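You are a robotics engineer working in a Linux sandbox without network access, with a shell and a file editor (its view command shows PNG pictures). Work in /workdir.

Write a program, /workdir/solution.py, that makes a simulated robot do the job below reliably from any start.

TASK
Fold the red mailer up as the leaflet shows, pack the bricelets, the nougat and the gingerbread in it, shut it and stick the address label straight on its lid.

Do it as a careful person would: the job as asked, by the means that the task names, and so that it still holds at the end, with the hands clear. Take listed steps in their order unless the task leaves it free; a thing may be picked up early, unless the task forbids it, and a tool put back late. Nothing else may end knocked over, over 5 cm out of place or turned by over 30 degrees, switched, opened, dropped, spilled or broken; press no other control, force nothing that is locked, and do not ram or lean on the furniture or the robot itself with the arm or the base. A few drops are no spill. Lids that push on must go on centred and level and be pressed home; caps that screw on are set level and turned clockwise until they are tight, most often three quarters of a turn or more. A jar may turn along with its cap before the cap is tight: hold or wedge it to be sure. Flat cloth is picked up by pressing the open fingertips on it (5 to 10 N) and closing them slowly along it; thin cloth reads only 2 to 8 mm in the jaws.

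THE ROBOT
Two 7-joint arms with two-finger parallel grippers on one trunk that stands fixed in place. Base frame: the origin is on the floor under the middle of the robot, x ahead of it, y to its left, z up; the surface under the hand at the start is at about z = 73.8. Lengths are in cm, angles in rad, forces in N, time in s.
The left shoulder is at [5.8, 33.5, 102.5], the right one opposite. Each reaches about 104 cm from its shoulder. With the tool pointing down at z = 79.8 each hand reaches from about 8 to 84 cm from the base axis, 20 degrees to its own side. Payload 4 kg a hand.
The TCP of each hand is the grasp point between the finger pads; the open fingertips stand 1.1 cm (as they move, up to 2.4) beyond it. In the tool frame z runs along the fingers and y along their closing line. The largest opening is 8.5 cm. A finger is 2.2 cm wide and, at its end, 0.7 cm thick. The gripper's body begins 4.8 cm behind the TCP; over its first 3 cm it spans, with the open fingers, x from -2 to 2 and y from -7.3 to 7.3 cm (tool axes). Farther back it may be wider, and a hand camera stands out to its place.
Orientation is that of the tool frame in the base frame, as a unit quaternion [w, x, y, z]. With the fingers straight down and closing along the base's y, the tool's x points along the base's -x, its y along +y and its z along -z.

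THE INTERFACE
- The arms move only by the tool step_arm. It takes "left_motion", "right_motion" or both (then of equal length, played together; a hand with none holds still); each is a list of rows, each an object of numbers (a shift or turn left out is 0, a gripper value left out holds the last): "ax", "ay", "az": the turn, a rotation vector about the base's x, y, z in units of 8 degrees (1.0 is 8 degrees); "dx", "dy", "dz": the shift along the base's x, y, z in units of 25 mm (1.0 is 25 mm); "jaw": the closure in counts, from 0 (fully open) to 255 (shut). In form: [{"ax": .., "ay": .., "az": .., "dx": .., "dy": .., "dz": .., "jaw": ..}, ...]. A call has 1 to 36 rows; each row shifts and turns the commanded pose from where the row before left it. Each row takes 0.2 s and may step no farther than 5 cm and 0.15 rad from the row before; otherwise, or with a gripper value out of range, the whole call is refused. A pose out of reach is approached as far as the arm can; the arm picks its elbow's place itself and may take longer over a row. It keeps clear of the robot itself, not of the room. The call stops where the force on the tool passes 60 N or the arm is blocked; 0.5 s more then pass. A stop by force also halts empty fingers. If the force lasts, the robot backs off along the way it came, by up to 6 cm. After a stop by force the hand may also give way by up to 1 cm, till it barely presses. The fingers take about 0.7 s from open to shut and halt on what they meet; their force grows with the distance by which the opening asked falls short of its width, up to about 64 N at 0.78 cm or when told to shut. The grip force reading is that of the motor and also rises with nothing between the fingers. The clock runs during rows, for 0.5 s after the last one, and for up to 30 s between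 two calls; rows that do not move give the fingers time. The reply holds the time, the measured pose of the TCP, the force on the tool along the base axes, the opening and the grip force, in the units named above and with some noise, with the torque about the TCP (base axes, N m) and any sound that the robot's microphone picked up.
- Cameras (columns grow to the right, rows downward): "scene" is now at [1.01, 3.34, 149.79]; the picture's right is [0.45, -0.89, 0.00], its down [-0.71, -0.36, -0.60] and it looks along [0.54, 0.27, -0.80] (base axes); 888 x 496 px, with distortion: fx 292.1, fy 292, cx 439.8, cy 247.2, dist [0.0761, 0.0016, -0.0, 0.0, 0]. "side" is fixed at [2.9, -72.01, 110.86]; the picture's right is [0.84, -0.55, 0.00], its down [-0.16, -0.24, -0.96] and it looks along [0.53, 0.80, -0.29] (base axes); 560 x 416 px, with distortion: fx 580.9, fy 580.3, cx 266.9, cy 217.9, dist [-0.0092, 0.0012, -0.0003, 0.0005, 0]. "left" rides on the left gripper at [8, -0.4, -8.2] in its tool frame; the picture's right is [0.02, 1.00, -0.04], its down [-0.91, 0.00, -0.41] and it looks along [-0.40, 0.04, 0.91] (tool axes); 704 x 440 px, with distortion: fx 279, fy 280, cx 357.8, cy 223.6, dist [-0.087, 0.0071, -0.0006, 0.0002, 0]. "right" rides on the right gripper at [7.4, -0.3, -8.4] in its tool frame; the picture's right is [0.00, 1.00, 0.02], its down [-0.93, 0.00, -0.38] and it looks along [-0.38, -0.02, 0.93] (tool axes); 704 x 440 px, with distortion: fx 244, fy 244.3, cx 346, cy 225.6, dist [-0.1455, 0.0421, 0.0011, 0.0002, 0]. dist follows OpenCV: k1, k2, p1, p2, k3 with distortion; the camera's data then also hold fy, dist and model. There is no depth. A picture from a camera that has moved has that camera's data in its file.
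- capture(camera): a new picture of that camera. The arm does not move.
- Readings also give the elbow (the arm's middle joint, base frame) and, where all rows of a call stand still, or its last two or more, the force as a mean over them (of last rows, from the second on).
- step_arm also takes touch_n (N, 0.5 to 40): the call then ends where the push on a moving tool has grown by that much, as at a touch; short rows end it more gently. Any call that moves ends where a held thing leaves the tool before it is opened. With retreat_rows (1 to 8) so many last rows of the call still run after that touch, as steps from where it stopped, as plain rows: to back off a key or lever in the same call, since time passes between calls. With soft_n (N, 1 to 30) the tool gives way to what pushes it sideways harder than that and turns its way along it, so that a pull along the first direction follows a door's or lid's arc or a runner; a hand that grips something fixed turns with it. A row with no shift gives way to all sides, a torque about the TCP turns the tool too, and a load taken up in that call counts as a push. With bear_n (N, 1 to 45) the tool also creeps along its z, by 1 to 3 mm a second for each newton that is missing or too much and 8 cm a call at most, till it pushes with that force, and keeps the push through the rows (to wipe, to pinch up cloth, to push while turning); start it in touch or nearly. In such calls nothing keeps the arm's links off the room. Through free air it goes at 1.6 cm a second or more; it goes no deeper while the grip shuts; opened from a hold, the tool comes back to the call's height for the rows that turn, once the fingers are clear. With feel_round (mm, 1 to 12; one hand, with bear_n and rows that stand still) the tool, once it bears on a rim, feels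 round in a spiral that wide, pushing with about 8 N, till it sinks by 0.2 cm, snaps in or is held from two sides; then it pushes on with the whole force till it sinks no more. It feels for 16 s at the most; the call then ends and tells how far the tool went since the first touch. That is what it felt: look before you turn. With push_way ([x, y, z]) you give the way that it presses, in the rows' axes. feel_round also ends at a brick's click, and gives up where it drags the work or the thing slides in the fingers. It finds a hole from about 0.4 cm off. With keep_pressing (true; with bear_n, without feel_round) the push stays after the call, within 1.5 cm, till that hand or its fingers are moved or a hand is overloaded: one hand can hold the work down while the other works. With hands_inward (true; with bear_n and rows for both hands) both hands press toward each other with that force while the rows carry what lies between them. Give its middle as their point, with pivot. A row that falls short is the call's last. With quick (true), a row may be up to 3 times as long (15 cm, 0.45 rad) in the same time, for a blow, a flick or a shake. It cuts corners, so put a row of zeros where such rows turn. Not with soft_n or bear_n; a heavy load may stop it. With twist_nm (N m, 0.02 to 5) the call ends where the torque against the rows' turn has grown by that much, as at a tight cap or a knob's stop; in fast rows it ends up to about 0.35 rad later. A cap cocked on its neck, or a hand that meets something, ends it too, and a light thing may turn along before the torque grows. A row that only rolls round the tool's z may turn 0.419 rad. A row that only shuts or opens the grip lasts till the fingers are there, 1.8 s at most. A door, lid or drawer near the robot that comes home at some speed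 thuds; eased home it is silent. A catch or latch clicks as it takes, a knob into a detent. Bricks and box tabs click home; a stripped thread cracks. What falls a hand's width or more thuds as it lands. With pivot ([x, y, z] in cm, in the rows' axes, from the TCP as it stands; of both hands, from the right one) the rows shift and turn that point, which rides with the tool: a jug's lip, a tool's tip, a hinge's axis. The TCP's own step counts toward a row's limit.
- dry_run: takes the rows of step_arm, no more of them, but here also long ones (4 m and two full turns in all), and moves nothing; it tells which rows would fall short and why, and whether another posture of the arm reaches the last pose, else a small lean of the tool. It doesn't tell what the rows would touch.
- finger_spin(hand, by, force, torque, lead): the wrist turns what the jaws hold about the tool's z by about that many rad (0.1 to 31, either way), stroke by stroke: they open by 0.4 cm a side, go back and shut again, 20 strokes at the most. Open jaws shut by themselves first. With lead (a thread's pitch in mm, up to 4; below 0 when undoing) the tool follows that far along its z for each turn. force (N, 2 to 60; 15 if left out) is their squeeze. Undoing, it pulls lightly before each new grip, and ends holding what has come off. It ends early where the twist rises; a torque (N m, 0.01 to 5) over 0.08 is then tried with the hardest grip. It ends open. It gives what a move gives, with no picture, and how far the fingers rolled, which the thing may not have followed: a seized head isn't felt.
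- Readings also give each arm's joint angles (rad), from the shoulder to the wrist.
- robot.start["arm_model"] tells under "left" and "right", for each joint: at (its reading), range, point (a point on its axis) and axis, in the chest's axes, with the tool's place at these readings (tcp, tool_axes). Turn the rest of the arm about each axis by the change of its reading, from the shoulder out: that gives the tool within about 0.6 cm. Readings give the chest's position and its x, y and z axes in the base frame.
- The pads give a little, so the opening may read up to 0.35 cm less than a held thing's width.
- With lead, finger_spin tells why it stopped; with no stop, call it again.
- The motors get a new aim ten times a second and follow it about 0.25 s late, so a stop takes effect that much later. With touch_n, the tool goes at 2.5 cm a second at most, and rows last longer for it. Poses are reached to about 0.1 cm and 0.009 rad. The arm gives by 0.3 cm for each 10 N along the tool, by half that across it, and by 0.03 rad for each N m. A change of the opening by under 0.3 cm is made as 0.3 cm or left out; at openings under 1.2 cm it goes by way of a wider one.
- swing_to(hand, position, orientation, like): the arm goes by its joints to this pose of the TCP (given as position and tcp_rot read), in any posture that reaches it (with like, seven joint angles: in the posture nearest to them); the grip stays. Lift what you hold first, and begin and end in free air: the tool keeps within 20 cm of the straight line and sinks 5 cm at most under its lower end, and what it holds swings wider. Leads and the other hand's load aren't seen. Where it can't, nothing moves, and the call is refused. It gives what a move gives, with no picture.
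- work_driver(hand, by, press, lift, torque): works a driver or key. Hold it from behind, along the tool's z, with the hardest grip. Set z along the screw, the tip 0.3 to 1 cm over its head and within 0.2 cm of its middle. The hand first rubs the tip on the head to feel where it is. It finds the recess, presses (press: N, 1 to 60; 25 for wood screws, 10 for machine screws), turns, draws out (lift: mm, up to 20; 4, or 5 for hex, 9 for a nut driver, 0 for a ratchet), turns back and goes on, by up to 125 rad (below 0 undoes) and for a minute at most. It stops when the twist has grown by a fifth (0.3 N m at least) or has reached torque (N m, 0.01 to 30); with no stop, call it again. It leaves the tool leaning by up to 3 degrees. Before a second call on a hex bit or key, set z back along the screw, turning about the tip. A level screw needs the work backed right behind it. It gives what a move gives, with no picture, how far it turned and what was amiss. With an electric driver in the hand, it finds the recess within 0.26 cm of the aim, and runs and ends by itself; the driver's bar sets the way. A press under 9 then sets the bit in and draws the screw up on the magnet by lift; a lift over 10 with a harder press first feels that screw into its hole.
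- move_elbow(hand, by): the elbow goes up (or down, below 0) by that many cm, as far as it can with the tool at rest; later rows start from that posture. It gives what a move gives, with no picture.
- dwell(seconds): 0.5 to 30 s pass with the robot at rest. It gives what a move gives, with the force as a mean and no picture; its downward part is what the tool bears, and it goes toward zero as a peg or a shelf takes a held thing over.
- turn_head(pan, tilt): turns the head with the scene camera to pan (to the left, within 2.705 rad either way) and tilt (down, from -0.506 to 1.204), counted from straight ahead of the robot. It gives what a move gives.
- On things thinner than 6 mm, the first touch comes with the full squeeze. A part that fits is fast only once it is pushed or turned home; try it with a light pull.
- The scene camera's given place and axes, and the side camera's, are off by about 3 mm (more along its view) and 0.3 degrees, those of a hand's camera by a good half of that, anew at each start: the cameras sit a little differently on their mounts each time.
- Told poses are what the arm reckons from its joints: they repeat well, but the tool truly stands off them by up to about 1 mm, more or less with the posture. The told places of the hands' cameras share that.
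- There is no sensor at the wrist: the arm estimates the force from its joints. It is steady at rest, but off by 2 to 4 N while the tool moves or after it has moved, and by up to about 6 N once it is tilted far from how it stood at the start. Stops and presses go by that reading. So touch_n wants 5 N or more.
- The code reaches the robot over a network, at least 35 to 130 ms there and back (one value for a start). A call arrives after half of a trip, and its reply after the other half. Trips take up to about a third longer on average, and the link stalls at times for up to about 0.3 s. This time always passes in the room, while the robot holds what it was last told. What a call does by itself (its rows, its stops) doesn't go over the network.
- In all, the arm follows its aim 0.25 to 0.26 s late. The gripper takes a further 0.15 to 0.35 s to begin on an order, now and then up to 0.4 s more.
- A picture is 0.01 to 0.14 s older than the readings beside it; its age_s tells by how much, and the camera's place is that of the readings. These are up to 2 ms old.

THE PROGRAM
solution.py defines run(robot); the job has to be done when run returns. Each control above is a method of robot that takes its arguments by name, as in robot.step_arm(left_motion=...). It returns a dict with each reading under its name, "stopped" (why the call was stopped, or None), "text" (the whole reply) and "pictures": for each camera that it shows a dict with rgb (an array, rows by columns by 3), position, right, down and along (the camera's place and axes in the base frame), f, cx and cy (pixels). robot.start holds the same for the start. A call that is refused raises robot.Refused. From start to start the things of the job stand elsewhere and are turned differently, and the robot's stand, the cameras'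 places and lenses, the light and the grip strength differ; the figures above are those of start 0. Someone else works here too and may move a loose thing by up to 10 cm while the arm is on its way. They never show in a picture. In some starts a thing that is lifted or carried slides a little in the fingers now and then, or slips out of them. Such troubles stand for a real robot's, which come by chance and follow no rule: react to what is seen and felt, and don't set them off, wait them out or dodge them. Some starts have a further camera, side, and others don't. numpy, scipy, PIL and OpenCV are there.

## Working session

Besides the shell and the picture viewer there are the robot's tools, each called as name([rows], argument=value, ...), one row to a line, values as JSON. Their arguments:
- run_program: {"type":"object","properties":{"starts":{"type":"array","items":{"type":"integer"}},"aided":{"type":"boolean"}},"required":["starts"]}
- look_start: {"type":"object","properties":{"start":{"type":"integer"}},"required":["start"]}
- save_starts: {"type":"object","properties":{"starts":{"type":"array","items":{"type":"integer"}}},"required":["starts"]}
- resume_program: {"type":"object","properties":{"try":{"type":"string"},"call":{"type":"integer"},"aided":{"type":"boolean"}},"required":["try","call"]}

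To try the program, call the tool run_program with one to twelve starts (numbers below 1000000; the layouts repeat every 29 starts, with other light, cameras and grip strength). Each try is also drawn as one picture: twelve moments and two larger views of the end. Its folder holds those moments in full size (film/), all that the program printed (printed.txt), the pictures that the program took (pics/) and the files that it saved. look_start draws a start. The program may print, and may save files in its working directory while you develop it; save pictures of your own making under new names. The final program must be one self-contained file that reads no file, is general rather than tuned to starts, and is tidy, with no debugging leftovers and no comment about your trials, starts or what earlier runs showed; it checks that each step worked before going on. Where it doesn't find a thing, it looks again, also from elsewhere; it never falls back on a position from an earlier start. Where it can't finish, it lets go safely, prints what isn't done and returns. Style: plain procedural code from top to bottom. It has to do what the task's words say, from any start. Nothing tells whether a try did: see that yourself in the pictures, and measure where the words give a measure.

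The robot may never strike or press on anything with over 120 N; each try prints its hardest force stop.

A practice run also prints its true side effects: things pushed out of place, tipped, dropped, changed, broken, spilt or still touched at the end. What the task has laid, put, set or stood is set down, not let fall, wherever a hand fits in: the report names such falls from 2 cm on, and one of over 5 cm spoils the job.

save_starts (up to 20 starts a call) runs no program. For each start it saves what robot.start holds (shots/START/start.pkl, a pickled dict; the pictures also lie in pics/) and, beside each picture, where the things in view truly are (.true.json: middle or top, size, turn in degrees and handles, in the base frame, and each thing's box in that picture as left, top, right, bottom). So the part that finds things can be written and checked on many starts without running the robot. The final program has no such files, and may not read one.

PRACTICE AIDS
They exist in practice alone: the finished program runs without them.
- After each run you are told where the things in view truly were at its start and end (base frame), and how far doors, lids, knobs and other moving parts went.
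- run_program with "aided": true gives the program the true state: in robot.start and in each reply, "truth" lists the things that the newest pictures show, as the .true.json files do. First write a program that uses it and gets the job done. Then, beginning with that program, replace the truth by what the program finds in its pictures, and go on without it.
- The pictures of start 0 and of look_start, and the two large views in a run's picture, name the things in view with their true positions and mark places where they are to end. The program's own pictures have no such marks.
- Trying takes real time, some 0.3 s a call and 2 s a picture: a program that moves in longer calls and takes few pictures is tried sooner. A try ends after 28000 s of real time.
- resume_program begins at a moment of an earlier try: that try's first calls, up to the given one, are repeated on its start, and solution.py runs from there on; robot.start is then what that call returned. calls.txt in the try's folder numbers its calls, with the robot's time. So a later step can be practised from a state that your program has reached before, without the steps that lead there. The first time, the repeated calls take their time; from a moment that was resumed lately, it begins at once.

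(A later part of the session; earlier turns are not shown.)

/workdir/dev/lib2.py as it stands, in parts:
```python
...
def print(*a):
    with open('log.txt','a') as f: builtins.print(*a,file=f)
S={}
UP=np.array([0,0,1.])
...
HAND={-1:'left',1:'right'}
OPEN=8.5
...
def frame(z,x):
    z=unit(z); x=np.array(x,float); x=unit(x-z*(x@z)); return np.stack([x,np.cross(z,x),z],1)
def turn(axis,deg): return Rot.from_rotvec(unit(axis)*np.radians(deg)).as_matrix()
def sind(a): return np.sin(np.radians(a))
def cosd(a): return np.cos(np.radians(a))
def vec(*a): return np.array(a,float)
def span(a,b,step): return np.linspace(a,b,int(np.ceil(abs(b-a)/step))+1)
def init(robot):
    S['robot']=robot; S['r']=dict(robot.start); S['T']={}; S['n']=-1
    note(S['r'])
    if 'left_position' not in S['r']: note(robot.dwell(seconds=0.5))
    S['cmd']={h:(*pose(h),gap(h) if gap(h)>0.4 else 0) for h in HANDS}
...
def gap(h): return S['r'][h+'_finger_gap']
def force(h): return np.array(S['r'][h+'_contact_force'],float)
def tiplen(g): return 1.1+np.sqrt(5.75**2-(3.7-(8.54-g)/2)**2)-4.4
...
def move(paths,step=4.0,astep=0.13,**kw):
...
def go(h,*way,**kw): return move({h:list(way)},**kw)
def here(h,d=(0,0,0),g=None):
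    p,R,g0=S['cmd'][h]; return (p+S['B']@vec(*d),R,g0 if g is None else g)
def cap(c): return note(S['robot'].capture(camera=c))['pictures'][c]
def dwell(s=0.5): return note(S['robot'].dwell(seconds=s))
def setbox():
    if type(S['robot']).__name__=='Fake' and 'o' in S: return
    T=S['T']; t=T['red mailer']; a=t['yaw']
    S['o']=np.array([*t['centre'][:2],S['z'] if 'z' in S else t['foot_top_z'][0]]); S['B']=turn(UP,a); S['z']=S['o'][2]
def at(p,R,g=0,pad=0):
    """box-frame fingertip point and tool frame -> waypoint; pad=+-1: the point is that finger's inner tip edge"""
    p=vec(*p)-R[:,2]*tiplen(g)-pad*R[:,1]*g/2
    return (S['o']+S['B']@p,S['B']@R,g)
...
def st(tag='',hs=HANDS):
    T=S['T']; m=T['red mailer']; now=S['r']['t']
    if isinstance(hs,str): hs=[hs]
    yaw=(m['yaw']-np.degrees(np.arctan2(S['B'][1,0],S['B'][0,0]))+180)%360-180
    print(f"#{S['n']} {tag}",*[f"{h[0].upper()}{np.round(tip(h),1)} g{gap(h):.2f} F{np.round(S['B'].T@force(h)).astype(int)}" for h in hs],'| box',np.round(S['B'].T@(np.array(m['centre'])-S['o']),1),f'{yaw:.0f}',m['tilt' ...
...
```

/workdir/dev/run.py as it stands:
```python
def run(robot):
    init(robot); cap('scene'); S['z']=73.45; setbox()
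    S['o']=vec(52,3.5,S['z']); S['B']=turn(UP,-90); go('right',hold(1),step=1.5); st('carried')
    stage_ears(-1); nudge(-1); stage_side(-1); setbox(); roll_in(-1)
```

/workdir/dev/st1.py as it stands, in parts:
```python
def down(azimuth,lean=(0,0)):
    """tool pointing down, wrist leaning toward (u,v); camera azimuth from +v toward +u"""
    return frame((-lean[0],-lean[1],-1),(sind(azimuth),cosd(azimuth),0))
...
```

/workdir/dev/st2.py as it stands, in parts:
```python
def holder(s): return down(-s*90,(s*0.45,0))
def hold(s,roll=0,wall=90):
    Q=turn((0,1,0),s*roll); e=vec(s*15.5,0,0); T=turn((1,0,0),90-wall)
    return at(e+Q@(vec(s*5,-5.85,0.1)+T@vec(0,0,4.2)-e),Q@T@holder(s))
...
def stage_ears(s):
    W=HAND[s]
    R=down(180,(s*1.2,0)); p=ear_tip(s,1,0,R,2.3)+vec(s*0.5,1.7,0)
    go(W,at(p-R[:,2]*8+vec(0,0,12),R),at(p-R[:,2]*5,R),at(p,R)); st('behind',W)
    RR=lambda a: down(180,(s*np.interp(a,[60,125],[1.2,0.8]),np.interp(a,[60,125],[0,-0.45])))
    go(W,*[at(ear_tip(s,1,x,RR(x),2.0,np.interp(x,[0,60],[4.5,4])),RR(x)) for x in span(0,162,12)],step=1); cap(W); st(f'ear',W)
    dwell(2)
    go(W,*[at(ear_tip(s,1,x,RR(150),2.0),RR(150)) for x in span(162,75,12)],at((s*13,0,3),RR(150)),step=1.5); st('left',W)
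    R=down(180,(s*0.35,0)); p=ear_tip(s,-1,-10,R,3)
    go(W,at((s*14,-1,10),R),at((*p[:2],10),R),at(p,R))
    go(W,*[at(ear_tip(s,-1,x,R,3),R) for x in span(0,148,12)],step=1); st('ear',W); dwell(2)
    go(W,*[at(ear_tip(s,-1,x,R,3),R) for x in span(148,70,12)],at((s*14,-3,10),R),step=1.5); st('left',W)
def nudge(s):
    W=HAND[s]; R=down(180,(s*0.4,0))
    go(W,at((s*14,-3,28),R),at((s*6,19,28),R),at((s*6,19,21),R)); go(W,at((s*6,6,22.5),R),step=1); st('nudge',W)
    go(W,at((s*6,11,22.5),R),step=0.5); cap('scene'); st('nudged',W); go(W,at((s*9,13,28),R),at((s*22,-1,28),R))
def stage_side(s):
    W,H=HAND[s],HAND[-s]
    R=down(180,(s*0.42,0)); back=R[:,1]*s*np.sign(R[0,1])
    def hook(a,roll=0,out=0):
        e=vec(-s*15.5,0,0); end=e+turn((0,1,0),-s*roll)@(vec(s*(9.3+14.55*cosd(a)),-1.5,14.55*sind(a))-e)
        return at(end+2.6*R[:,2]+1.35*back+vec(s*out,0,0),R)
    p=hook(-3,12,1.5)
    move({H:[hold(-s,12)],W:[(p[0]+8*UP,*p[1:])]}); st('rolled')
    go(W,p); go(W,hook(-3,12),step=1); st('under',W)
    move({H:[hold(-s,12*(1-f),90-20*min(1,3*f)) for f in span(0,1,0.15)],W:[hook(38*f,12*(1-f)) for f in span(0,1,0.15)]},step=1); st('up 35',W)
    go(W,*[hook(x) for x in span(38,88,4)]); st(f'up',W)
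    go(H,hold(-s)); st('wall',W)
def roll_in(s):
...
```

```bash
cd /workdir
cat $(dev/L)/log.txt; ls $(dev/L) $(dev/L)/pics $(dev/L)/film; cat dev/mont.py dev/rect.py dev/summ.py dev/fake.py
```

```text
#2 carried L[-26.4  -6.   24. ] g0.00 F[0 3 1] R[ 5.  -5.8  4.3] g0.19 F[ 0 -1  1] | box [-0.1  0.1  0.1] 0 0 bw=63 fw=90 lid=2
#3 behind L[-14.    9.    2.3] g0.00 F[-10   6   3] | box [0.4 0.1 0.1] -2 0 fw=90 lbe=-3
#5 ear L[-5.5  3.5  2.1] g0.00 F[-3  3  1] | box [-0.1  0.   0.1] 0 0 bw=68 fw=90 lbe=152 lid=2
#7 left L[-13.   0.   3.] g0.00 F[-3  3  2] | box [-0.1  0.   0.1] 0 0 fw=90 lbe=85
#9 ear L[-6.4 -2.5  3. ] g0.00 F[-3  4  1] | box [-0.1 -0.1  0.1] 0 0 bw=68 fw=90 lbe=85 lfe=146
#11 left L[-13.9  -2.9  10. ] g0.00 F[-2  2  0] | box [-0.2  0.   0.1] 0 0 fw=90 lbe=85 lfe=82
#13 nudge L[-5.9  6.1 22.5] g0.00 F[-1  2  1] | box [-0.2 -0.1  0.1] 0 0 bw=90 fw=90 lid=4
#15 nudged L[-5.9 11.1 22.5] g0.00 F[-1  2  0] | box [-0.2  0.   0.1] 0 0 bw=86 fw=90 lid=4
#17 rolled L[-24.8  -1.4  12.5] g0.00 F[-1  3  1] R[ 6.2 -5.8  6.3] g0.19 F[-2  0 -1] | box [ 0.3 -0.   3.2] 0 12 bw=84 fw=90 lid=4 row=2 rwt=6
#19 under L[-23.3  -1.4   4.6] g0.00 F[-1  4  1] | box [ 0.3 -0.   3.3] 0 12 bw=84 fw=90 row=2 rwt=6
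#20 up 35 L[-20.9  -1.3   6. ] g0.00 F[-3  0  3] | box [-0.2  0.   0.1] 0 0 fw=70 lbe=85 lfe=82 liw=10 low=29 lwt=10
#21 up L[-9.9 -1.3 11.6] g0.00 F[-2  1  2] | box [-0.1  0.1  0.1] 0 0 fw=70 lbe=89 lfe=88 liw=6 low=86 lwt=7 lid=4
#22 wall L[-9.9 -1.3 11.6] g0.00 F[-3  1  2] | box [-0.1  0.1  0.1] 0 0 fw=90 lbe=89 lfe=89 liw=5 low=87 lwt=6
#23 open L[-13.5  -1.3  10.8] g6.89 F[-1  2  2] | box [-0.1  0.   0.1] 0 0 fw=90 lbe=89 lfe=89 liw=4 low=86 lwt=4
#25 over 45 L[-9.3 -1.4  9.9] g6.89 F[-3  3  1] | box [-0.1  0.   0.1] 0 0 fw=90 lbe=90 lfe=90 liw=13 low=90 lwt=30 lid=4
#27 over 70 L[-7.8 -1.4  8.1] g6.89 F[-3  2  2] | box [-0.1  0.   0.1] 0 0 fw=90 lbe=90 lfe=90 liw=13 low=90 lwt=54 lid=4
#29 over 90 L[-7.5 -1.4  6.4] g6.89 F[-2  2  2] | box [-0.1  0.   0.1] 0 0 bw=82 fw=90 lbe=90 lfe=90 liw=21 low=90 lwt=64
#31 down 5.2 L[-7.  -1.4  5.3] g4.97 F[-2  2  2] | box [0.  0.  0.1] 0 0 bw=84 fw=90 lbe=90 lfe=90 liw=30 low=90 lwt=84
#33 down 4.5 L[-7.5 -1.4  4.6] g3.84 F[-3  3  4] | box [ 0.1 -0.   0. ] 0 0 bw=84 fw=90 lbe=90 lfe=90 liw=39 low=90 lwt=90
#35 shut 2.5 L[-8.2 -1.4  4.3] g2.45 F[-2  1  0] | box [0.1 0.1 0.1] 0 0 bw=84 fw=90 lbe=90 lfe=90 liw=55 low=90 lwt=92
#37 shut 1.5 L[-8.6 -1.4  4.3] g1.49 F[-2  0  1] | box [0.1 0.1 0.1] 0 0 bw=84 fw=90 lbe=90 lfe=90 liw=70 low=90 lwt=93
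   stopped: stopped in row 4 (left hand): the held thing left the tool; the commanded pose is now the measured one
#40 shut 0.6 L[-9.2 -1.5  4.3] g0.67 F[-2  3  1] | box [0.  0.  0.1] 0 0 bw=85 fw=90 lbe=90 lfe=90 liw=99 low=90 lwt=81
#45 off L[-9.1 -1.5 10. ] g3.05 F[0 3 0] | box [0.  0.1 0.1] 0 0 fw=90 lbe=90 lfe=90 liw=98 low=90 lwt=82 lid=4
/workdir/runs/026_start5:
calls.txt
film
film.png
log.txt
pics
printed.txt
solution.py

/workdir/runs/026_start5/film:
00_0s.png
01_15s.png
02_25s.png
03_47s.png
04_59s.png
05_70s.png
06_83s.png
07_96s.png
08_102s.png
09_123s.png
10_137s.png
11_142s.png

/workdir/runs/026_start5/pics:
043_scene.json
043_scene.png
048_left.json
048_left.png
063_scene.json
063_scene.png
076_left.json
076_left.png
078_left.json
078_left.png
080_left.json
080_left.png
082_left.json
082_left.png
085_left.json
085_left.png
087_left.json
087_left.png
089_left.json
089_left.png
093_left.json
093_left.png
097_left.json
097_left.png
098_scene.json
098_scene.png
import sys
from PIL import Image, ImageDraw
# usage: mont.py out cols scale rot files...
out,cols,scale,rot=sys.argv[1],int(sys.argv[2]),float(sys.argv[3]),int(sys.argv[4])
ims=[]
for f in sys.argv[5:]:
    m=Image.open(f).convert('RGB')
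    if rot and ('left' in f or 'right' in f): m=m.rotate(180)
    m=m.resize((int(m.width*scale),int(m.height*scale)),Image.LANCZOS)
    ImageDraw.Draw(m).text((3,3),f.split('/')[-1],fill=(255,255,0)); ims.append(m)
w=max(m.width for m in ims);h=max(m.height for m in ims)
W=Image.new('RGB',(w*cols,h*((len(ims)+cols-1)//cols)))
for i,m in enumerate(ims): W.paste(m,(w*(i%cols),h*(i//cols)))
W.save(out)
import numpy as np, cv2, json
def load(f):
    c=json.load(open(f[:-4]+'.json')); c={k:(np.array(v) if isinstance(v,list) else v) for k,v in c.items()}
    c['rgb']=cv2.imread(f)[:,:,::-1].copy(); return c
def project(c,P):
    d=np.asarray(P,float)-c['position']; z=d@c['along']; x=d@c['right']/z; y=d@c['down']/z
    k1,k2,p1,p2,k3=c.get('dist',np.zeros(5)); r=x*x+y*y; g=1+r*(k1+r*(k2+r*k3))
    u=x*g+2*p1*x*y+p2*(r+2*x*x); v=y*g+p1*(r+2*y*y)+2*p2*x*y
    return np.stack([c['cx']+c['f']*u,c['cy']+c.get('fy',c['f'])*v],-1)
import json,pickle,glob,sys
def things(s):
    T={}
    for f in sorted(glob.glob(f'/workdir/shots/{s}/pics/000_*.true.json')):
        for t in json.load(open(f))['things']: T[t['name']]=t
    return T
if __name__=='__main__':
  for s in sys.argv[1:]:
    T=things(s)
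    print('==',s)
    for n,t in T.items():
        if 'size' in t and 'centre' in t: print('  ',n,t['centre'],t['size'],t['yaw'],t['tilt'])
"""Kinematics-only stand-in for the robot: python3 dev/fake.py start [file]"""
import numpy as np, pickle, sys, json, runpy, os
sys.path.insert(0,'/workdir/dev')
from scipy.spatial.transform import Rotation as Rot
from summ import things
def rod(a,t):
    K=np.array([[0,-a[2],a[1]],[a[2],0,-a[0]],[-a[1],a[0],0]]); return np.eye(3)+np.sin(t)*K+(1-np.cos(t))*K@K
class Arm:
    def __init__(s,m,chest):
        s.at=np.array(m['at']); s.lim=np.array(m['range']); s.pt=np.array(m['point'])+chest; s.ax=np.array(m['axis']); s.ax/=np.linalg.norm(s.ax,axis=1)[:,None]
        s.tcp=np.array(m['tcp'])+chest; s.R0=Rot.from_matrix(np.array(m['tool_axes']).T).as_matrix(); s.q=s.at.copy()
    def fk(s,q):
        R=np.eye(3); t=np.zeros(3); P=[];A=[]
        for i in range(7):
            P.append(R@s.pt[i]+t); A.append(R@s.ax[i]); Ri=rod(s.ax[i],q[i]-s.at[i]); t=t+R@(s.pt[i]-Ri@s.pt[i]); R=R@Ri
        return R@s.tcp+t,R@s.R0,np.array(P),np.array(A)
    def ik(s,p,R,q=None,n=40):
        q=(s.q if q is None else q).copy()
        for it in range(n):
            p0,R0,P,A=s.fk(q); e=np.r_[(p-p0)/30,Rot.from_matrix(R@R0.T).as_rotvec()]
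            if np.linalg.norm(e)<1e-4: break
            J=np.vstack([np.cross(A,p0-P).T/30,A.T]); free=np.ones(7)
            for k in range(3):
                Jf=J*free; dq=Jf.T@np.linalg.solve(Jf@Jf.T+1e-3*np.eye(6),e)
                bad=((q<=s.lim[:,0]+1e-6)&(dq<0))|((q>=s.lim[:,1]-1e-6)&(dq>0))
                if not bad.any(): break
                free[bad]=0
            q=np.clip(q+dq*min(1,0.3/max(1e-9,abs(dq).max())),s.lim[:,0],s.lim[:,1])
        return q,np.linalg.norm(e[:3])*30,np.linalg.norm(e[3:])
def segdist(a,b,c,d):
    t=np.linspace(0,1,12)[:,None]; return np.linalg.norm((a+(b-a)*t)[:,None]-(c+(d-c)*t)[None],axis=2).min()
from scipy.spatial import cKDTree
from functools import lru_cache
def boxpts(x,y,z,d=0.8):
    g=np.stack(np.meshgrid(*[np.linspace(a,b,int(abs(b-a)/d)+2) for a,b in (x,y,z)],indexing='ij'),-1); m=np.ones(g.shape[:3],bool); m[1:-1,1:-1,1:-1]=False
    return g[m]
def tube(a,b,r,d=1.2):
    a=np.array(a,float);b=np.array(b,float); n=(b-a)/np.linalg.norm(b-a); e=np.cross(n,[0.3,0.5,0.81]); e/=np.linalg.norm(e); f=np.cross(n,e)
    t=np.linspace(0,6.283,int(6.3*r/d)+1)[:-1,None]
    return (np.linspace(a,b,int(np.linalg.norm(b-a)/d)+2)[:,None]+r*(np.cos(t)*e+np.sin(t)*f)).reshape(-1,3)
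@lru_cache(None)
def handpts(g):
    t=1.1+np.sqrt(5.75**2-(3.7-(8.54-g)/2)**2)-4.4; y=g/2; k=g/8.5
    a=np.array([y+2.3,t-4.9]); b=np.array([5.6+1.1*min(1,2*k),-6.3-2.3*k]); c=np.array([y+0.7,t-4.4]); e=np.array([1.3,-7.7])
    F=[boxpts((-1.1,1.1),(y,y+0.7),(t-3.75,t),0.5),boxpts((-.7,.7),(y+.7,y+1.35),(t-3.75,t-0.5),0.5),boxpts((-1.4,1.4),(y,y+2.9),(t-5.3,t-4.1))]
    for w in np.linspace(0,1,7):
        p=a+(b-a)*w; F.append(tube((-1.8,*p),(1.8,*p),0.7,0.8)); p=c+(e-c)*w; F.append(tube((-2,*p),(2,*p),0.6,0.8))
    F=np.vstack(F)
    return np.vstack([F,F*[1,-1,1],boxpts((-1.5,1.5),(-2.3,2.3),(-7,-4.8)),boxpts((-1.5,1.5),(-4.2,4.2),(-10.3,-7)),tube((0,0,-10.3),(0,0,-16),3.8),tube((0,0,-16),(0,0,-35),4.6),
      boxpts((-5.7,-3),(-2,2),(-12.3,-8.4)),boxpts((6.5,10.3),(-1.5,1.5),(-11.6,-8.3)),boxpts((3.8,7),(-.6,.6),(-12.8,-10.5)),boxpts((3.8,9),(-4.6,4.6),(-18,-14))])
class Fake:
    class Refused(Exception): pass
    def __init__(s,n):
        s.start=pickle.load(open(f'/workdir/shots/{n}/start.pkl','rb')); s.T=things(n); s.start['truth']=list(s.T.values())
        s.arm={h:Arm(s.start['arm_model'][h],np.array(s.start['chest position'])) for h in ('left','right')}
        s.cmd={h:a.fk(a.q)[:2] for h,a in s.arm.items()}; s.gap={'left':8.51,'right':8.51}; s.t=0; s.n=0
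    def reply(s,text=''):
        r=dict(stopped=None,text=text or 'taken',t=round(s.t,1),truth=s.start['truth'],pictures={})
        for h,a in s.arm.items():
            p,R,P,A=a.fk(a.q); q=Rot.from_matrix(R).as_quat()
            r.update({h+'_position':list(p),h+'_tcp_rot':[q[3],*q[:3]],h+'_contact_force':[0,0,0],h+'_torque':[0,0,0],h+'_finger_gap':s.gap[h],h+'_grip_force':0,h+'_joint angles':np.round(a.q,3).tolist(),h+'_elbow':list(P[3])})
        return r
    def clear(s):
        L=[]
        for h,a in s.arm.items():
            p,R,P,A=a.fk(a.q); L.append(np.vstack([p+handpts(round(s.gap[h]*2)/2)@R.T,tube(P[1],P[3],4.8,2.5),tube(P[3],P[5],4.6,2.5)]))
        s.pts=L
        return cKDTree(L[0]).query(L[1],distance_upper_bound=4)[0].min()
    def step_arm(s,left_motion=None,right_motion=None,**kw):
        M={h:m for h,m in (('left',left_motion),('right',right_motion)) if m}; s.n+=1; msg={}; cm=9
        for i in range(len(next(iter(M.values())))):
            for h,m in M.items():
                w=m[i]; p,R=s.cmd[h]; d=np.array([w.get(k,0) for k in ('dx','dy','dz')])*2.5; rv=np.radians([8*w.get(k,0) for k in ('ax','ay','az')])
                assert np.linalg.norm(d)<=5 and np.linalg.norm(rv)<=0.15
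                s.cmd[h]=(p+d,Rot.from_rotvec(rv).as_matrix()@R); a=s.arm[h]; a.q,ep,er=a.ik(*s.cmd[h])
                if 'jaw' in w: s.gap[h]=8.51*(1-w['jaw']/255)
                if ep>0.2 or er>0.02: msg[h]=f'{h} short row {i} {ep:.1f}cm {er:.2f}rad q={np.round(a.q,2)}'
            c=s.clear()
            if c<2 and c<cm: cm=c; msg['c']=f'arms close {c:.1f} row {i}'
            s.t+=0.2
        s.t+=0.6
        s.nm=getattr(s,'nm',0)+bool(msg)
        if msg and s.nm<8: print('FAKE call',s.n,*msg.values())
        for h in msg:
            if h in s.arm: s.cmd[h]=s.arm[h].fk(s.arm[h].q)[:2]
        return s.reply()
    def dwell(s,seconds): s.t+=seconds; s.n+=1; return s.reply()
    def turn_head(s,pan,tilt): s.n+=1; return s.reply()
    def capture(s,camera): s.n+=1; return dict(stopped=None,text='taken',pictures={camera:s.start['pictures'].get(camera)})
if __name__=='__main__':
    f=os.path.abspath(sys.argv[2] if len(sys.argv)>2 else '/workdir/solution.py'); os.makedirs('/tmp/fk',exist_ok=True); os.chdir('/tmp/fk')
    if os.path.exists('log.txt'): os.remove('log.txt')
    runpy.run_path(f)['run'](Fake(int(sys.argv[1])))
```

View /workdir/runs/026_start5/film.png

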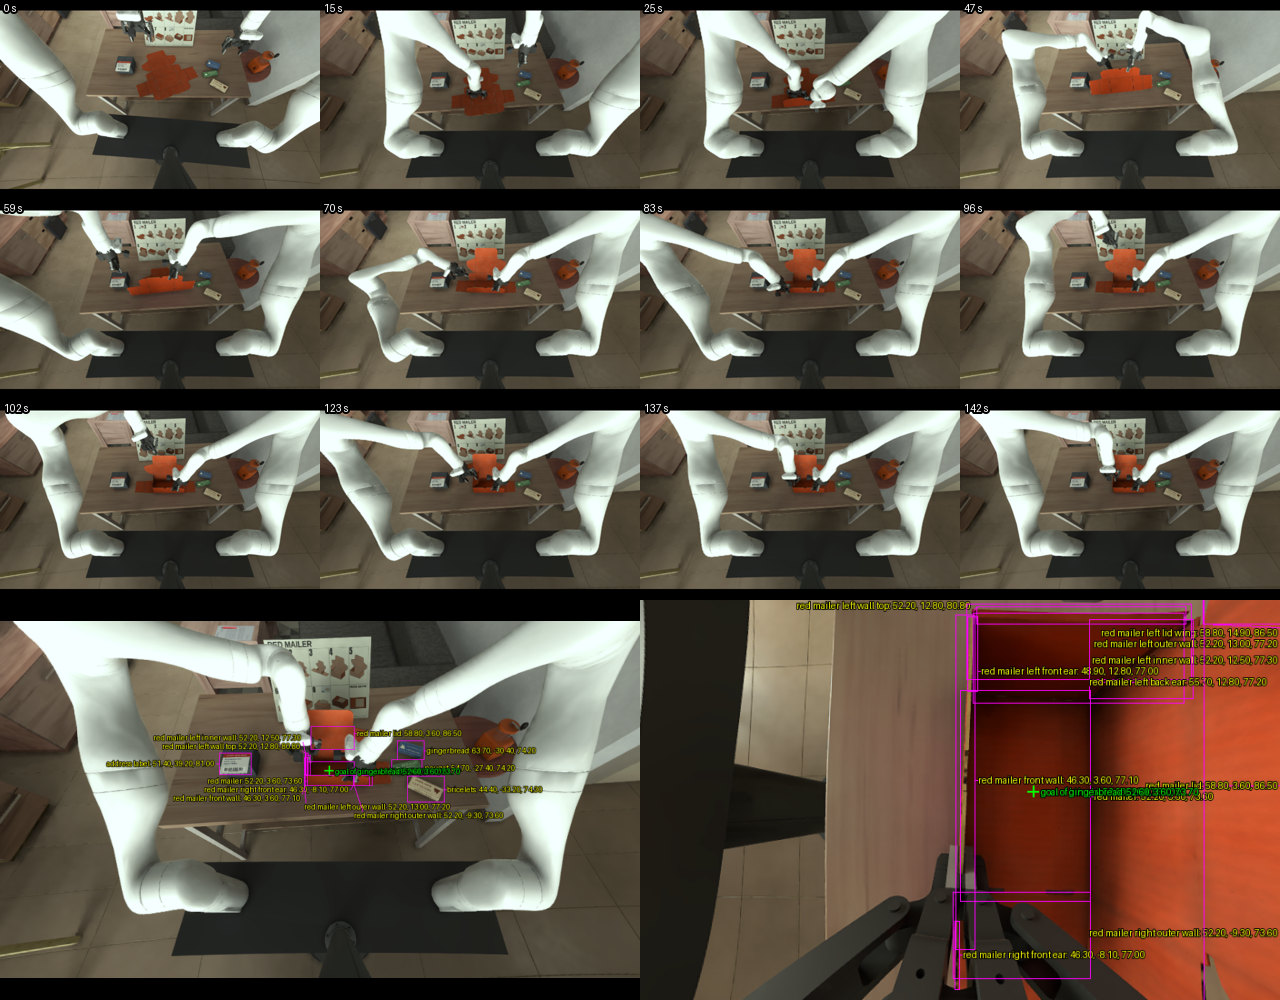

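```bash
cd /workdir && P=runs/026_start5/pics; python3 dev/mont.py v/m.png 2 0.9 1 $P/085_left.png $P/089_left.png $P/097_left.png $P/098_scene.png; tail -8 runs/026_start5/calls.txt | cut -c1-200
```

```text
70 137.4 s step_arm
71 138.2 s step_arm
72 138.2 s capture
73 139.5 s step_arm
74 140.6 s dwell
75 141.6 s step_arm
76 141.7 s capture
77 141.7 s capture
```

View /workdir/v/m.png

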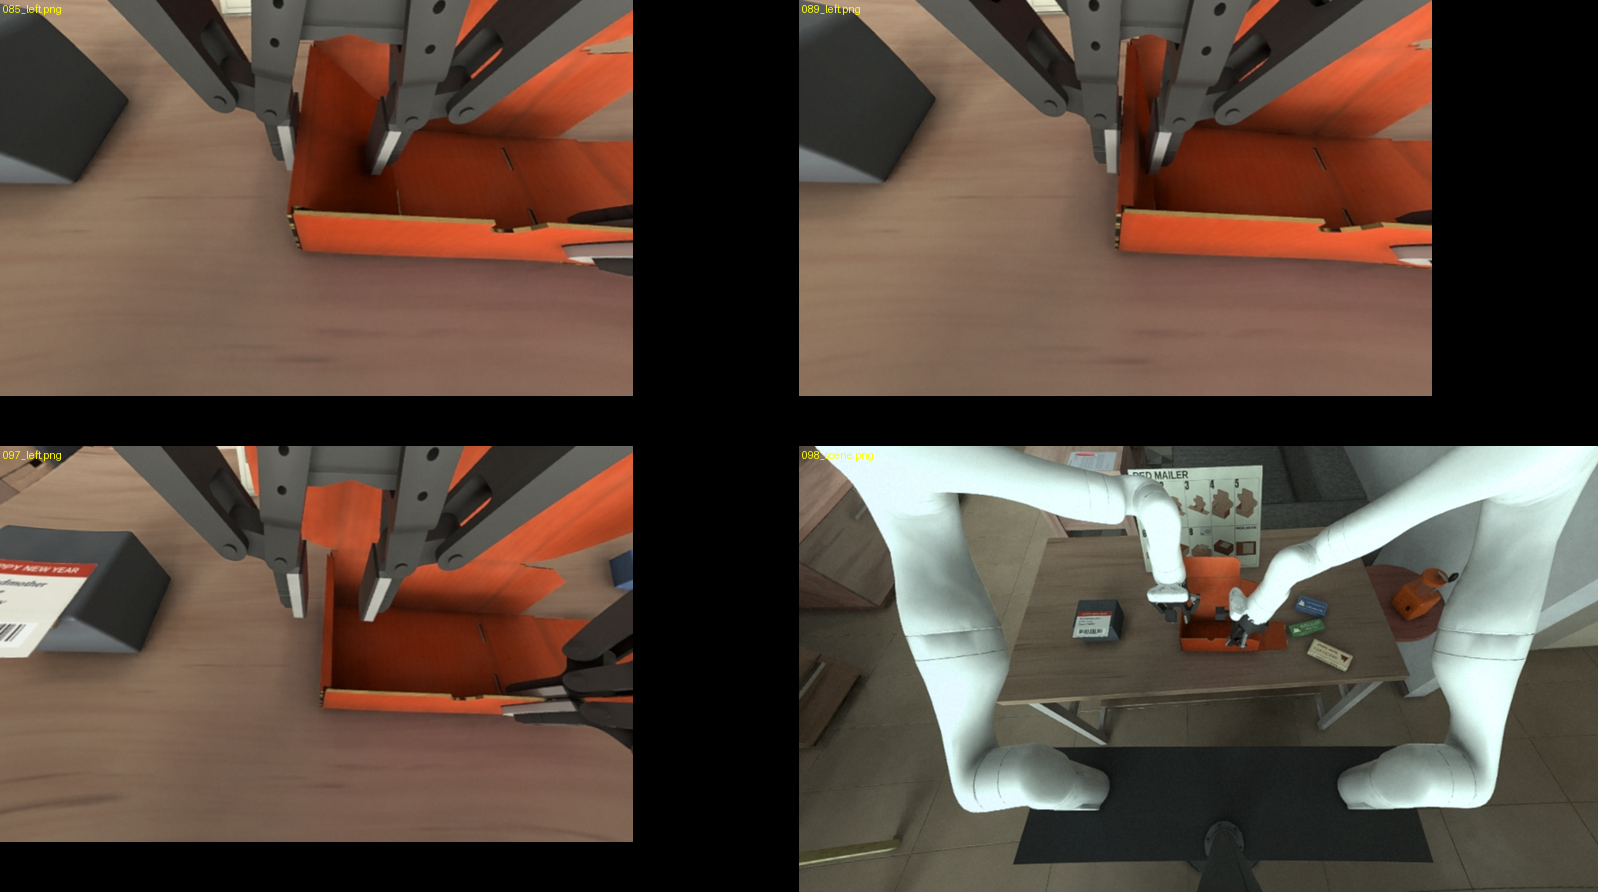

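```bash
cd /workdir && python3 - <<'EOF'
import re
s=open('dev/st2.py').read()
s=s.replace("e=vec(s*15.5,0,0)","e=vec(s*S.get('pivot',15.5),0,0)").replace("e=vec(-s*15.5,0,0)","e=vec(-s*S.get('pivot',15.5),0,0)")
s=s.replace("def stage_side(s):","def stage_side(s,ro=12,ti=20):").replace("hook(-3,12,1.5)","hook(-3,ro,1.5)").replace("hold(-s,12)","hold(-s,ro)").replace("hook(-3,12)","hook(-3,ro)").replace("12*(1-f)","ro*(1-f)").replace("90-20*min","90-ti*min")
s=s.replace("+vec(s*0.5,1.7,0)","+vec(s*0.5,2.7,0)")
s+='''def swap(s):
    """hand s lets go of the front wall and the other takes it"""
    A,B=HAND[s],HAND[-s]
    go(A,at((s*5,-5.85,4.3),holder(s),4)); go(A,at((s*8,-5.85,12),holder(s),4)); cap('scene'); st('let go',A)
    go(B,at((-s*9,-6,12),down(180),4))
    move({A:[at((s*24,-6,16),down(180))],B:[at((-s*8,-6.2,12),holder(-s),4)]}); cap('scene'); cap(B); st('above',B)
    go(B,at((-s*5,-6.2,4.3),holder(-s),4)); go(B,*[at((-s*5,-5.85-0.35*g/4,4.3),holder(-s),g) for g in span(4,0,1)]); dwell(0.5); st('pinched',B)
'''
open('dev/st2.py','w').write(s)
open('dev/run.py','w').write('''def run(robot):
    init(robot); cap('scene'); S['z']=73.45; setbox()
    for n,t in S['T'].items(): print(n,t)
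    swap(1); setbox(); S['pivot']=9.4
    stage_ears(1); nudge(1); stage_side(1,14,0); setbox(); roll_in(1)
''')
EOF
dev/B lib2.py st1.py st2.py run.py
```

```text
(no output)
```

resume_program(try="026_start5", call=77, aided=true)

```text
start 5: the program crashed; ended at 183 s after 21 calls; force stops 0; side effects: gp box front is still touched; picture: runs/027_start5/film.png
truly, at the start (base frame, cm): red mailer middle [45.9, 5.7, 73.5], turned -64.0 degrees; bricelets middle [44.4, -33.2, 74.3], turned 59.0 degrees; red mailer inside top [46.3, 5.9, 73.6], turned -64.0 degrees; nougat middle [54.7, -27.4, 74.2], turned -74.0 degrees; gingerbread middle [63.7, -30.4, 74.2], turned -114.0 degrees; address label middle [51.4, 39.2, 81.0], turned -88.0 degrees; red mailer right inner wall middle [55.1, -12.7, 73.5], turned to 0.0 degrees (shut 90.0, open 0.0); red mailer left back ear middle [49.0, 20.4, 73.5], turned to 0.0 degrees (shut 90.0, open 0.0); red mailer right wall top middle [53.4, -9.3, 73.5], turned to 0.0 degrees (shut 90.0, open 0.0); red mailer left lid wing middle [57.8, 24.2, 73.5], turned to 0.0 degrees (shut 90.0, open 0.0); red mailer left outer wall middle [40.1, 17.3, 73.5], turned to -0.0 degrees (shut 90.0, open 0.0); red mailer back wall middle [54.4, 10.0, 73.5], turned to -0.0 degrees (shut 90.0, open 0.0); red mailer left wall top middle [38.4, 20.8, 73.5], turned to 0.0 degrees (shut 90.0, open 0.0); red mailer lid middle [62.7, 14.1, 73.5], turned to 0.0 degrees (shut 90.0, open 0.0); label feeder middle [55.1, 39.4, 77.2], turned -88.0 degrees; red mailer left inner wall middle [36.8, 24.1, 73.5], turned to 0.0 degrees (shut 90.0, open 0.0)
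truly, at the end (base frame, cm): red mailer middle [52.2, 3.8, 73.6], turned -90.0 degrees; bricelets middle [44.4, -33.2, 74.3], turned 59.0 degrees; red mailer inside top [52.6, 3.8, 73.7], turned -90.0 degrees; nougat middle [54.7, -27.4, 74.2], turned -74.0 degrees; gingerbread middle [63.7, -30.4, 74.2], turned -114.0 degrees; address label middle [51.4, 39.2, 81.0], turned -88.0 degrees; red mailer left front ear middle [48.9, 12.9, 77.0], turned to 89.5 degrees (shut 90.0, open 0.0); red mailer front wall middle [46.3, 3.8, 77.1], turned to 90.0 degrees (shut 90.0, open 0.0); red mailer left wall top middle [52.2, 12.9, 80.8], turned to 81.8 degrees (shut 90.0, open 0.0); red mailer left inner wall middle [52.2, 12.6, 77.3], turned to 97.6 degrees (shut 90.0, open 0.0); red mailer left outer wall middle [52.2, 13.2, 77.2], turned to 89.7 degrees (shut 90.0, open 0.0); red mailer left back ear middle [55.8, 12.9, 77.3], turned to 89.5 degrees (shut 90.0, open 0.0); red mailer back wall middle [58.4, 3.8, 77.1], turned to 83.6 degrees (shut 90.0, open 0.0); red mailer lid middle [59.1, 3.8, 86.4], turned to 3.5 degrees (shut 90.0, open 0.0); red mailer left lid wing middle [59.1, 15.1, 86.5], turned to 0.3 degrees (shut 90.0, open 0.0); red mailer tuck flap middle [59.6, 3.8, 95.5], turned to -0.0 degrees (shut 90.0, open 0.0)
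truly, parts that move: red mailer right inner wall turns from 90 (shut) to 0 (open) degrees: 0 at the start, 0 to 1.2 on the way, 1.2 at the end; red mailer left back ear turns from 90 (shut) to 0 (open) degrees: 0 at the start, -2.6 to 152.2 on the way, 89.5 at the end; red mailer right wall top turns from 90 (shut) to 0 (open) degrees: 0 at the start, 0 to 5.8 on the way, 1.1 at the end; red mailer left lid wing turns from 90 (shut) to 0 (open) degrees: 0 at the start, 0 to 0.3 on the way, 0.3 at the end; red mailer left outer wall turns from 90 (shut) to 0 (open) degrees: -0 at the start, -0 to 90.3 on the way, 89.7 at the end; red mailer back wall turns from 90 (shut) to 0 (open) degrees: -0 at the start, -0 to 89.8 on the way, 83.6 at the end; red mailer left wall top turns from 90 (shut) to 0 (open) degrees: 0 at the start, 0 to 93.3 on the way, 81.8 at the end; red mailer lid turns from 90 (shut) to 0 (open) degrees: 0 at the start, 0 to 3.6 on the way, 3.5 at the end
Traceback (most recent call last):
  File "solution.py", line 211, in run
    stage_ears(1); nudge(1); stage_side(1,14,0); setbox(); roll_in(1)
                   ~~~~~^^^
  File "solution.py", line 167, in nudge
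    go(W,at((s*14,-3,28),R),at((s*6,19,28),R),at((s*6,19,21),R)); go(W,at((s*6,6,22.5),R),step=1); st('nudge',W)
    ~~^^^^^^^^^^^^^^^^^^^^^^^^^^^^^^^^^^^^^^^^^^^^^^^^^^^^^^^^^^
  File "solution.py", line 78, in go
    def go(h,*way,**kw): return move({h:list(way)},**kw)
                                ~~~~^^^^^^^^^^^^^^^^^^^^
  File "solution.py", line 67, in move
    if 'out of reach' in r['text']: raise RuntimeError('reach')
                                    ^^^^^^^^^^^^^^^^^^^^^^^^^^^
RuntimeError: reach
```

```bash
cd /workdir; cut -c1-330 $(dev/L)/log.txt
```

```text
red mailer {'name': 'red mailer', 'centre': [52.2, 3.6, 73.6], 'size': [18.6, 11.7, 0.2], 'yaw': -90.0, 'tilt': 0, 'foot_top_z': [73.5, 73.7], 't': 141.7}
bricelets {'name': 'bricelets', 'centre': [44.4, -33.2, 74.3], 'size': [12.5, 5.2, 1.7], 'yaw': 59.0, 'tilt': 0, 'foot_top_z': [73.4, 75.1], 't': 141.7}
inside {'name': 'red mailer inside', 'top': [52.6, 3.6, 73.7], 'size': [14.7, 9.1], 'yaw': -90.0, 't': 141.7}
nougat {'name': 'nougat', 'centre': [54.7, -27.4, 74.2], 'size': [11.3, 3.9, 1.5], 'yaw': -74.0, 'tilt': 0, 'foot_top_z': [73.4, 74.9], 't': 141.7}
gingerbread {'name': 'gingerbread', 'centre': [63.7, -30.4, 74.2], 'size': [10.1, 5.5, 1.6], 'yaw': -114.0, 'tilt': 0, 'foot_top_z': [73.4, 75.0], 't': 141.7}
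address label {'name': 'address label', 'centre': [51.4, 39.2, 81.0], 'size': [10.0, 9.1, 0.0], 'yaw': -88.0, 'tilt': 0, 'foot_top_z': [80.9, 81.0], 't': 141.7}
left wall top {'name': 'red mailer left wall top', 'centre': [52.2, 12.8, 80.8], 'moves': 'turns', 'axis': [1.0, 0.0, 0.0], 'pivot': [52.2, 13.0, 80.8], 'now': 81.8, 'shut_open': [90.0, 0.0], 't': 141.7}
right front ear {'name': 'red mailer right front ear', 'centre': [46.3, -8.1, 77.0], 'handles': [[46.4, -10.1, 76.6]], 'moves': 'turns', 'axis': [0.0, 0.0, 1.0], 'pivot': [46.3, -5.4, 77.2], 'now': 0.9, 'shut_open': [90.0, 0.0], 't': 141.7}
front wall {'name': 'red mailer front wall', 'centre': [46.3, 3.6, 77.1], 'moves': 'turns', 'axis': [0.0, 1.0, 0.0], 'pivot': [46.3, 3.6, 73.6], 'now': 89.7, 'shut_open': [90.0, 0.0], 't': 141.7}
left lid wing {'name': 'red mailer left lid wing', 'centre': [58.8, 14.9, 86.5], 'handles': [[58.8, 17.7, 87.6]], 'moves': 'turns', 'axis': [0.03, 0.0, 1.0], 'pivot': [58.8, 12.1, 86.4], 'now': 0.3, 'shut_open': [90.0, 0.0], 't': 141.7}
left inner wall {'name': 'red mailer left inner wall', 'centre': [52.2, 12.5, 77.3], 'handles': [[52.2, 12.4, 74.5]], 'moves': 'turns', 'axis': [1.0, 0.0, 0.0], 'pivot': [52.2, 12.5, 80.8], 'now': 97.6, 'shut_open': [90.0, 0.0], 't': 141.7}
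left outer wall {'name': 'red mailer left outer wall', 'centre': [52.2, 13.0, 77.2], 'moves': 'turns', 'axis': [1.0, 0.0, 0.0], 'pivot': [52.2, 13.0, 73.6], 'now': 89.7, 'shut_open': [90.0, 0.0], 't': 141.7}
left front ear {'name': 'red mailer left front ear', 'centre': [48.9, 12.8, 77.0], 'handles': [[50.9, 12.8, 76.6]], 'moves': 'turns', 'axis': [0.0, 0.0, -1.0], 'pivot': [46.3, 12.7, 77.2], 'now': 89.5, 'shut_open': [90.0, 0.0], 't': 141.7}
left back ear {'name': 'red mailer left back ear', 'centre': [55.7, 12.8, 77.2], 'handles': [[53.7, 12.8, 77.0]], 'moves': 'turns', 'axis': [0.09, 0.0, 1.0], 'pivot': [58.3, 12.7, 77.2], 'now': 89.5, 'shut_open': [90.0, 0.0], 't': 141.7}
right outer wall {'name': 'red mailer right outer wall', 'centre': [52.2, -9.3, 73.6], 'moves': 'turns', 'axis': [-1.0, 0.0, 0.0], 'pivot': [52.2, -5.7, 73.6], 'now': 0.3, 'shut_open': [90.0, 0.0], 't': 141.7}
lid {'name': 'red mailer lid', 'centre': [58.8, 3.6, 86.5], 'moves': 'turns', 'axis': [0.0, -1.0, 0.0], 'pivot': [58.7, 3.6, 80.7], 'now': 3.6, 'shut_open': [90.0, 0.0], 't': 141.7}
#4 let go R[ 8.  -5.8 12.2] g4.01 F[ 0  0 -2] | box [-0.3  0.7  0. ] 1 0 fw=83 lbe=90 lfe=90 liw=98 low=90 lwt=82 lid=4
#8 above L[-7.9 -6.3 12. ] g4.03 F[-2  3  0] | box [-0.3  0.7  0. ] 1 0 bw=85 fw=83 lbe=90 lfe=90 liw=98 low=90 lwt=82 lid=4
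#11 pinched L[-5.  -5.9  4.3] g0.19 F[-2  2  4] | box [-0.2  0.   0. ] 0 0 bw=85 fw=90 lbe=90 lfe=90 liw=98 low=90 lwt=82 lid=4
#12 behind R[13.5  9.8  2.3] g0.00 F[-1 -1  0] | box [0.  0.  0.1] 0 0 fw=90 lbe=90 lfe=90 liw=98 low=90 lwt=82
#14 ear R[5.5 3.4 2.1] g0.00 F[-1 -3 -1] | box [0.  0.1 0.1] 0 0 bw=84 fw=90 lbe=90 lfe=90 liw=98 low=90 lwt=82 rbe=154
#16 left R[13.  -0.   3.1] g0.00 F[ 0  0 -2] | box [0.  0.  0.1] 0 0 fw=90 lfe=90 liw=98 low=90 lwt=82 rbe=87
#18 ear R[ 6.5 -2.4  3. ] g0.00 F[0 1 0] | box [0.  0.  0.1] 0 0 fw=90 lbe=90 lfe=90 liw=98 low=90 lwt=82 rbe=87 rfe=145
#20 left R[13.9 -3.  10. ] g0.00 F[-1  1 -2] | box [0.  0.  0.1] 0 0 fw=90 lbe=90 lfe=90 liw=98 low=90 lwt=82 rbe=87 rfe=81
   TEXT right hand out of reach, approached as far as the arm can: row 11 (row 11: joint 4 at its end (1 is at the shoulder); short by 0.6 cm and 0.0 rad)
```

```bash
cd /workdir
cat > dev/st3.py <<'EOF'
def pack():
    h='right'; z=0.2
    for n,sq in (('nougat',0.25),('bricelets',0.45),('gingerbread',0.9)):
        t=S['T'][n]; a=t['yaw']%180; L,W,Hh=t['size']
        R=frame(-UP,(cosd(a),sind(a),0)); c=vec(*t['centre'][:2],S['z']); g=W-sq
        P=lambda zz,gg: (c+UP*(zz+tiplen(W)),R,gg)
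        go(h,P(12,OPEN)); cap(h); go(h,P(3,W+2),P(0.4,W+2)); go(h,P(0.4,W+0.5),P(0.4,g)); r=dwell(0.5)
        print(n,W,gap(h),r[h+'_grip_force'],force(h)); go(h,P(10,g)); r=dwell(1); print(gap(h),r[h+'_grip_force'],force(h)); cap(h)
        R2=down(-90,(0,-0.09))
        go(h,at((20,-2,10),R2,g),at((0,-2,10),R2,g),at((0,-0.3,7,),R2,g)); go(h,at((0,0.2,z+0.9),R2,g),step=1.5); cap(h); st('in',h)
        go(h,here(h,g=W+0.7)); dwell(0.5); go(h,at((0,-0.5,8),R2,W+0.7),at((0,-2,12),R2,W+0.7),step=2); cap(h); st('out',h)
        t=S['T'][n]; print(S['B'].T@(vec(*t['centre'])-S['o']),t['yaw'],t['tilt'])
        go(h,at((22,-2,12),R2,W+0.7)); z+=Hh
FINGER=np.array([(x*a,y*b,c) for x in (-1,1) for y in (-1,1) for a,b,c in ((1.1,0.7,0),(0.7,1.35,-0.5))])
def standoff(n,R): return 0.1+np.max(-(FINGER@R.T)@n)
def corner(lam,bw=84): return vec(0,5.85+7.2*cosd(bw)-11.4*sind(lam),0.1+7.2*sind(bw)+11.4*cosd(lam))
def tuck(s,lam,tau,r=3.6,g=0):
    R=turn((1,0,0),tau)@down(-s*90,(s*0.35,0))
    return at(corner(lam)+vec(s*(3.5+0.35*(r-3.6)),-r*sind(tau),r*cosd(tau)),R,g)
def wing(s):
    W,H=HAND[s],HAND[-s]
    RR=lambda a: down(180,(s*0.45,np.interp(a,[60,165],[0,-0.4])))
    def P(a,z=13.8,r=4.6):
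        n=vec(s*sind(a),cosd(a),0); return at(vec(s*8.5,6.9,z)+r*vec(s*cosd(a),-sind(a),0)+n*standoff(n,RR(a)),RR(a))
    move({H:[at((-s*20,0,26),down(180,(-s*0.35,0)),5),tuck(-s,-2.5,0,9,5)],W:[at((s*22,2,18),RR(0)),at((s*19,10.5,15),RR(0))]})
    move({H:[tuck(-s,-2.5,0,3.6,5)],W:[P(-25)]}); go(H,*[tuck(-s,-2.5,0,3.6,g) for g in span(5,0,1)]); dwell(0.5); cap('scene'); st('tuck held')
    go(W,*[P(a) for a in span(-25,171,12)]); cap('scene'); st('wing',W)
    go(W,*[P(a) for a in span(171,80,10)],at((s*20,0,17),RR(0))); cap('scene'); st('wing left',W)
def prefold(s):
    H=HAND[s]
    go(H,*[tuck(s,-2.5-32.5*f,75*f) for f in span(0,1,0.1)]); cap('scene'); st('prefold',H)
    go(H,*[tuck(s,-35+27*f,75-21*f) for f in span(0,1,0.2)]); go(H,tuck(s,-8,54,3.6,4)); go(H,tuck(s,-8,54,9,4)); cap('scene'); st('let go',H)
def shut(s):
    W=HAND[s]
    def straddle(lam,phi,r=3.6,extra=0,lean=0):
        R=turn((1,0,0),lean)@down(-s*90,(s*0.2,0)); tau=lam+phi
        f=corner(lam)+r*vec(0,-sind(tau),cosd(tau))+0.1*vec(0,cosd(tau),sind(tau))
        g=np.clip(r*sind(phi)/max(0.2,cosd(lam-lean))+0.3+extra,0,OPEN)
        off=max(0,0.7*cosd(tau-lean),1.35*cosd(tau-lean)-0.5*sind(tau-lean))
        return at(f+off*vec(0,cosd(tau),sind(tau)),R,g,-int(np.sign(R[1,1])))
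    p=straddle(-5,62,extra=5)
    go(W,at((s*6,-2,27),turn((1,0,0),30)@down(-s*90,(s*0.3,0)),OPEN),(p[0]+3.5*UP,*p[1:])); st('over',W)
    go(W,*[straddle(-5+53*f,62+14*f,extra=5) for f in span(0,1,0.1)]); cap('scene'); cap(W); st('half',W)
    go(W,*[straddle(48+4*f,76+36*f,extra=3*(1-f)) for f in span(0,1,0.15)]); cap('scene'); cap(W); st('curled',W)
    go(W,*[straddle(52+20*f,112-8*f,lean=20*f) for f in span(0,1,0.15)]); cap('scene'); cap(W); st('in',W)
    go(W,here(W,g=OPEN)); go(W,at((0,-1,14),down(-s*90),OPEN)); cap('scene'); cap(W); st('off',W)
    go(W,at((0,-2.5,14),down(180))); go(W,at((0,-3.2,8),down(180)),step=1); go(W,at((0,-3.2,7.0),down(180)),step=0.15,touch_n=8); cap('scene'); st('pressed',W)
    go(W,at((0,-3.2,18),down(180))); dwell(2); cap('scene'); cap(W); st('end',W)
EOF
cat > dev/run.py <<'EOF'
def run(robot):
    init(robot); cap('scene'); S['z']=73.45; setbox(); S['pivot']=9.4
    if type(robot).__name__=='Fake': S['o']=vec(52.2,3.8,73.45); S['B']=turn(UP,-90); go('left',hold(-1))
    go('right',at((22,-2,16),down(180,(0.4,0))))
    stage_side(1,14,0); setbox(); roll_in(1)
    go('left',at((-5,-5.85,4.3),holder(-1),4)); go('left',at((-8,-5.85,12),holder(-1),4),at((-24,-3,18),down(180))); cap('scene'); st('let go'); setbox()
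    pack(); cap('scene'); setbox()
    wing(-1); go('right',tuck(1,-2.5,0,3.6,5)); go('right',tuck(1,-2.5,0,9,5),at((22,2,26),down(180,(0.45,0)))); cap('scene'); st('swap'); setbox()
    wing(1); prefold(-1); setbox(); shut(-1)
EOF
dev/B lib2.py st1.py st2.py st3.py run.py; python3 dev/fake.py 5
```

```text
(no output)
```

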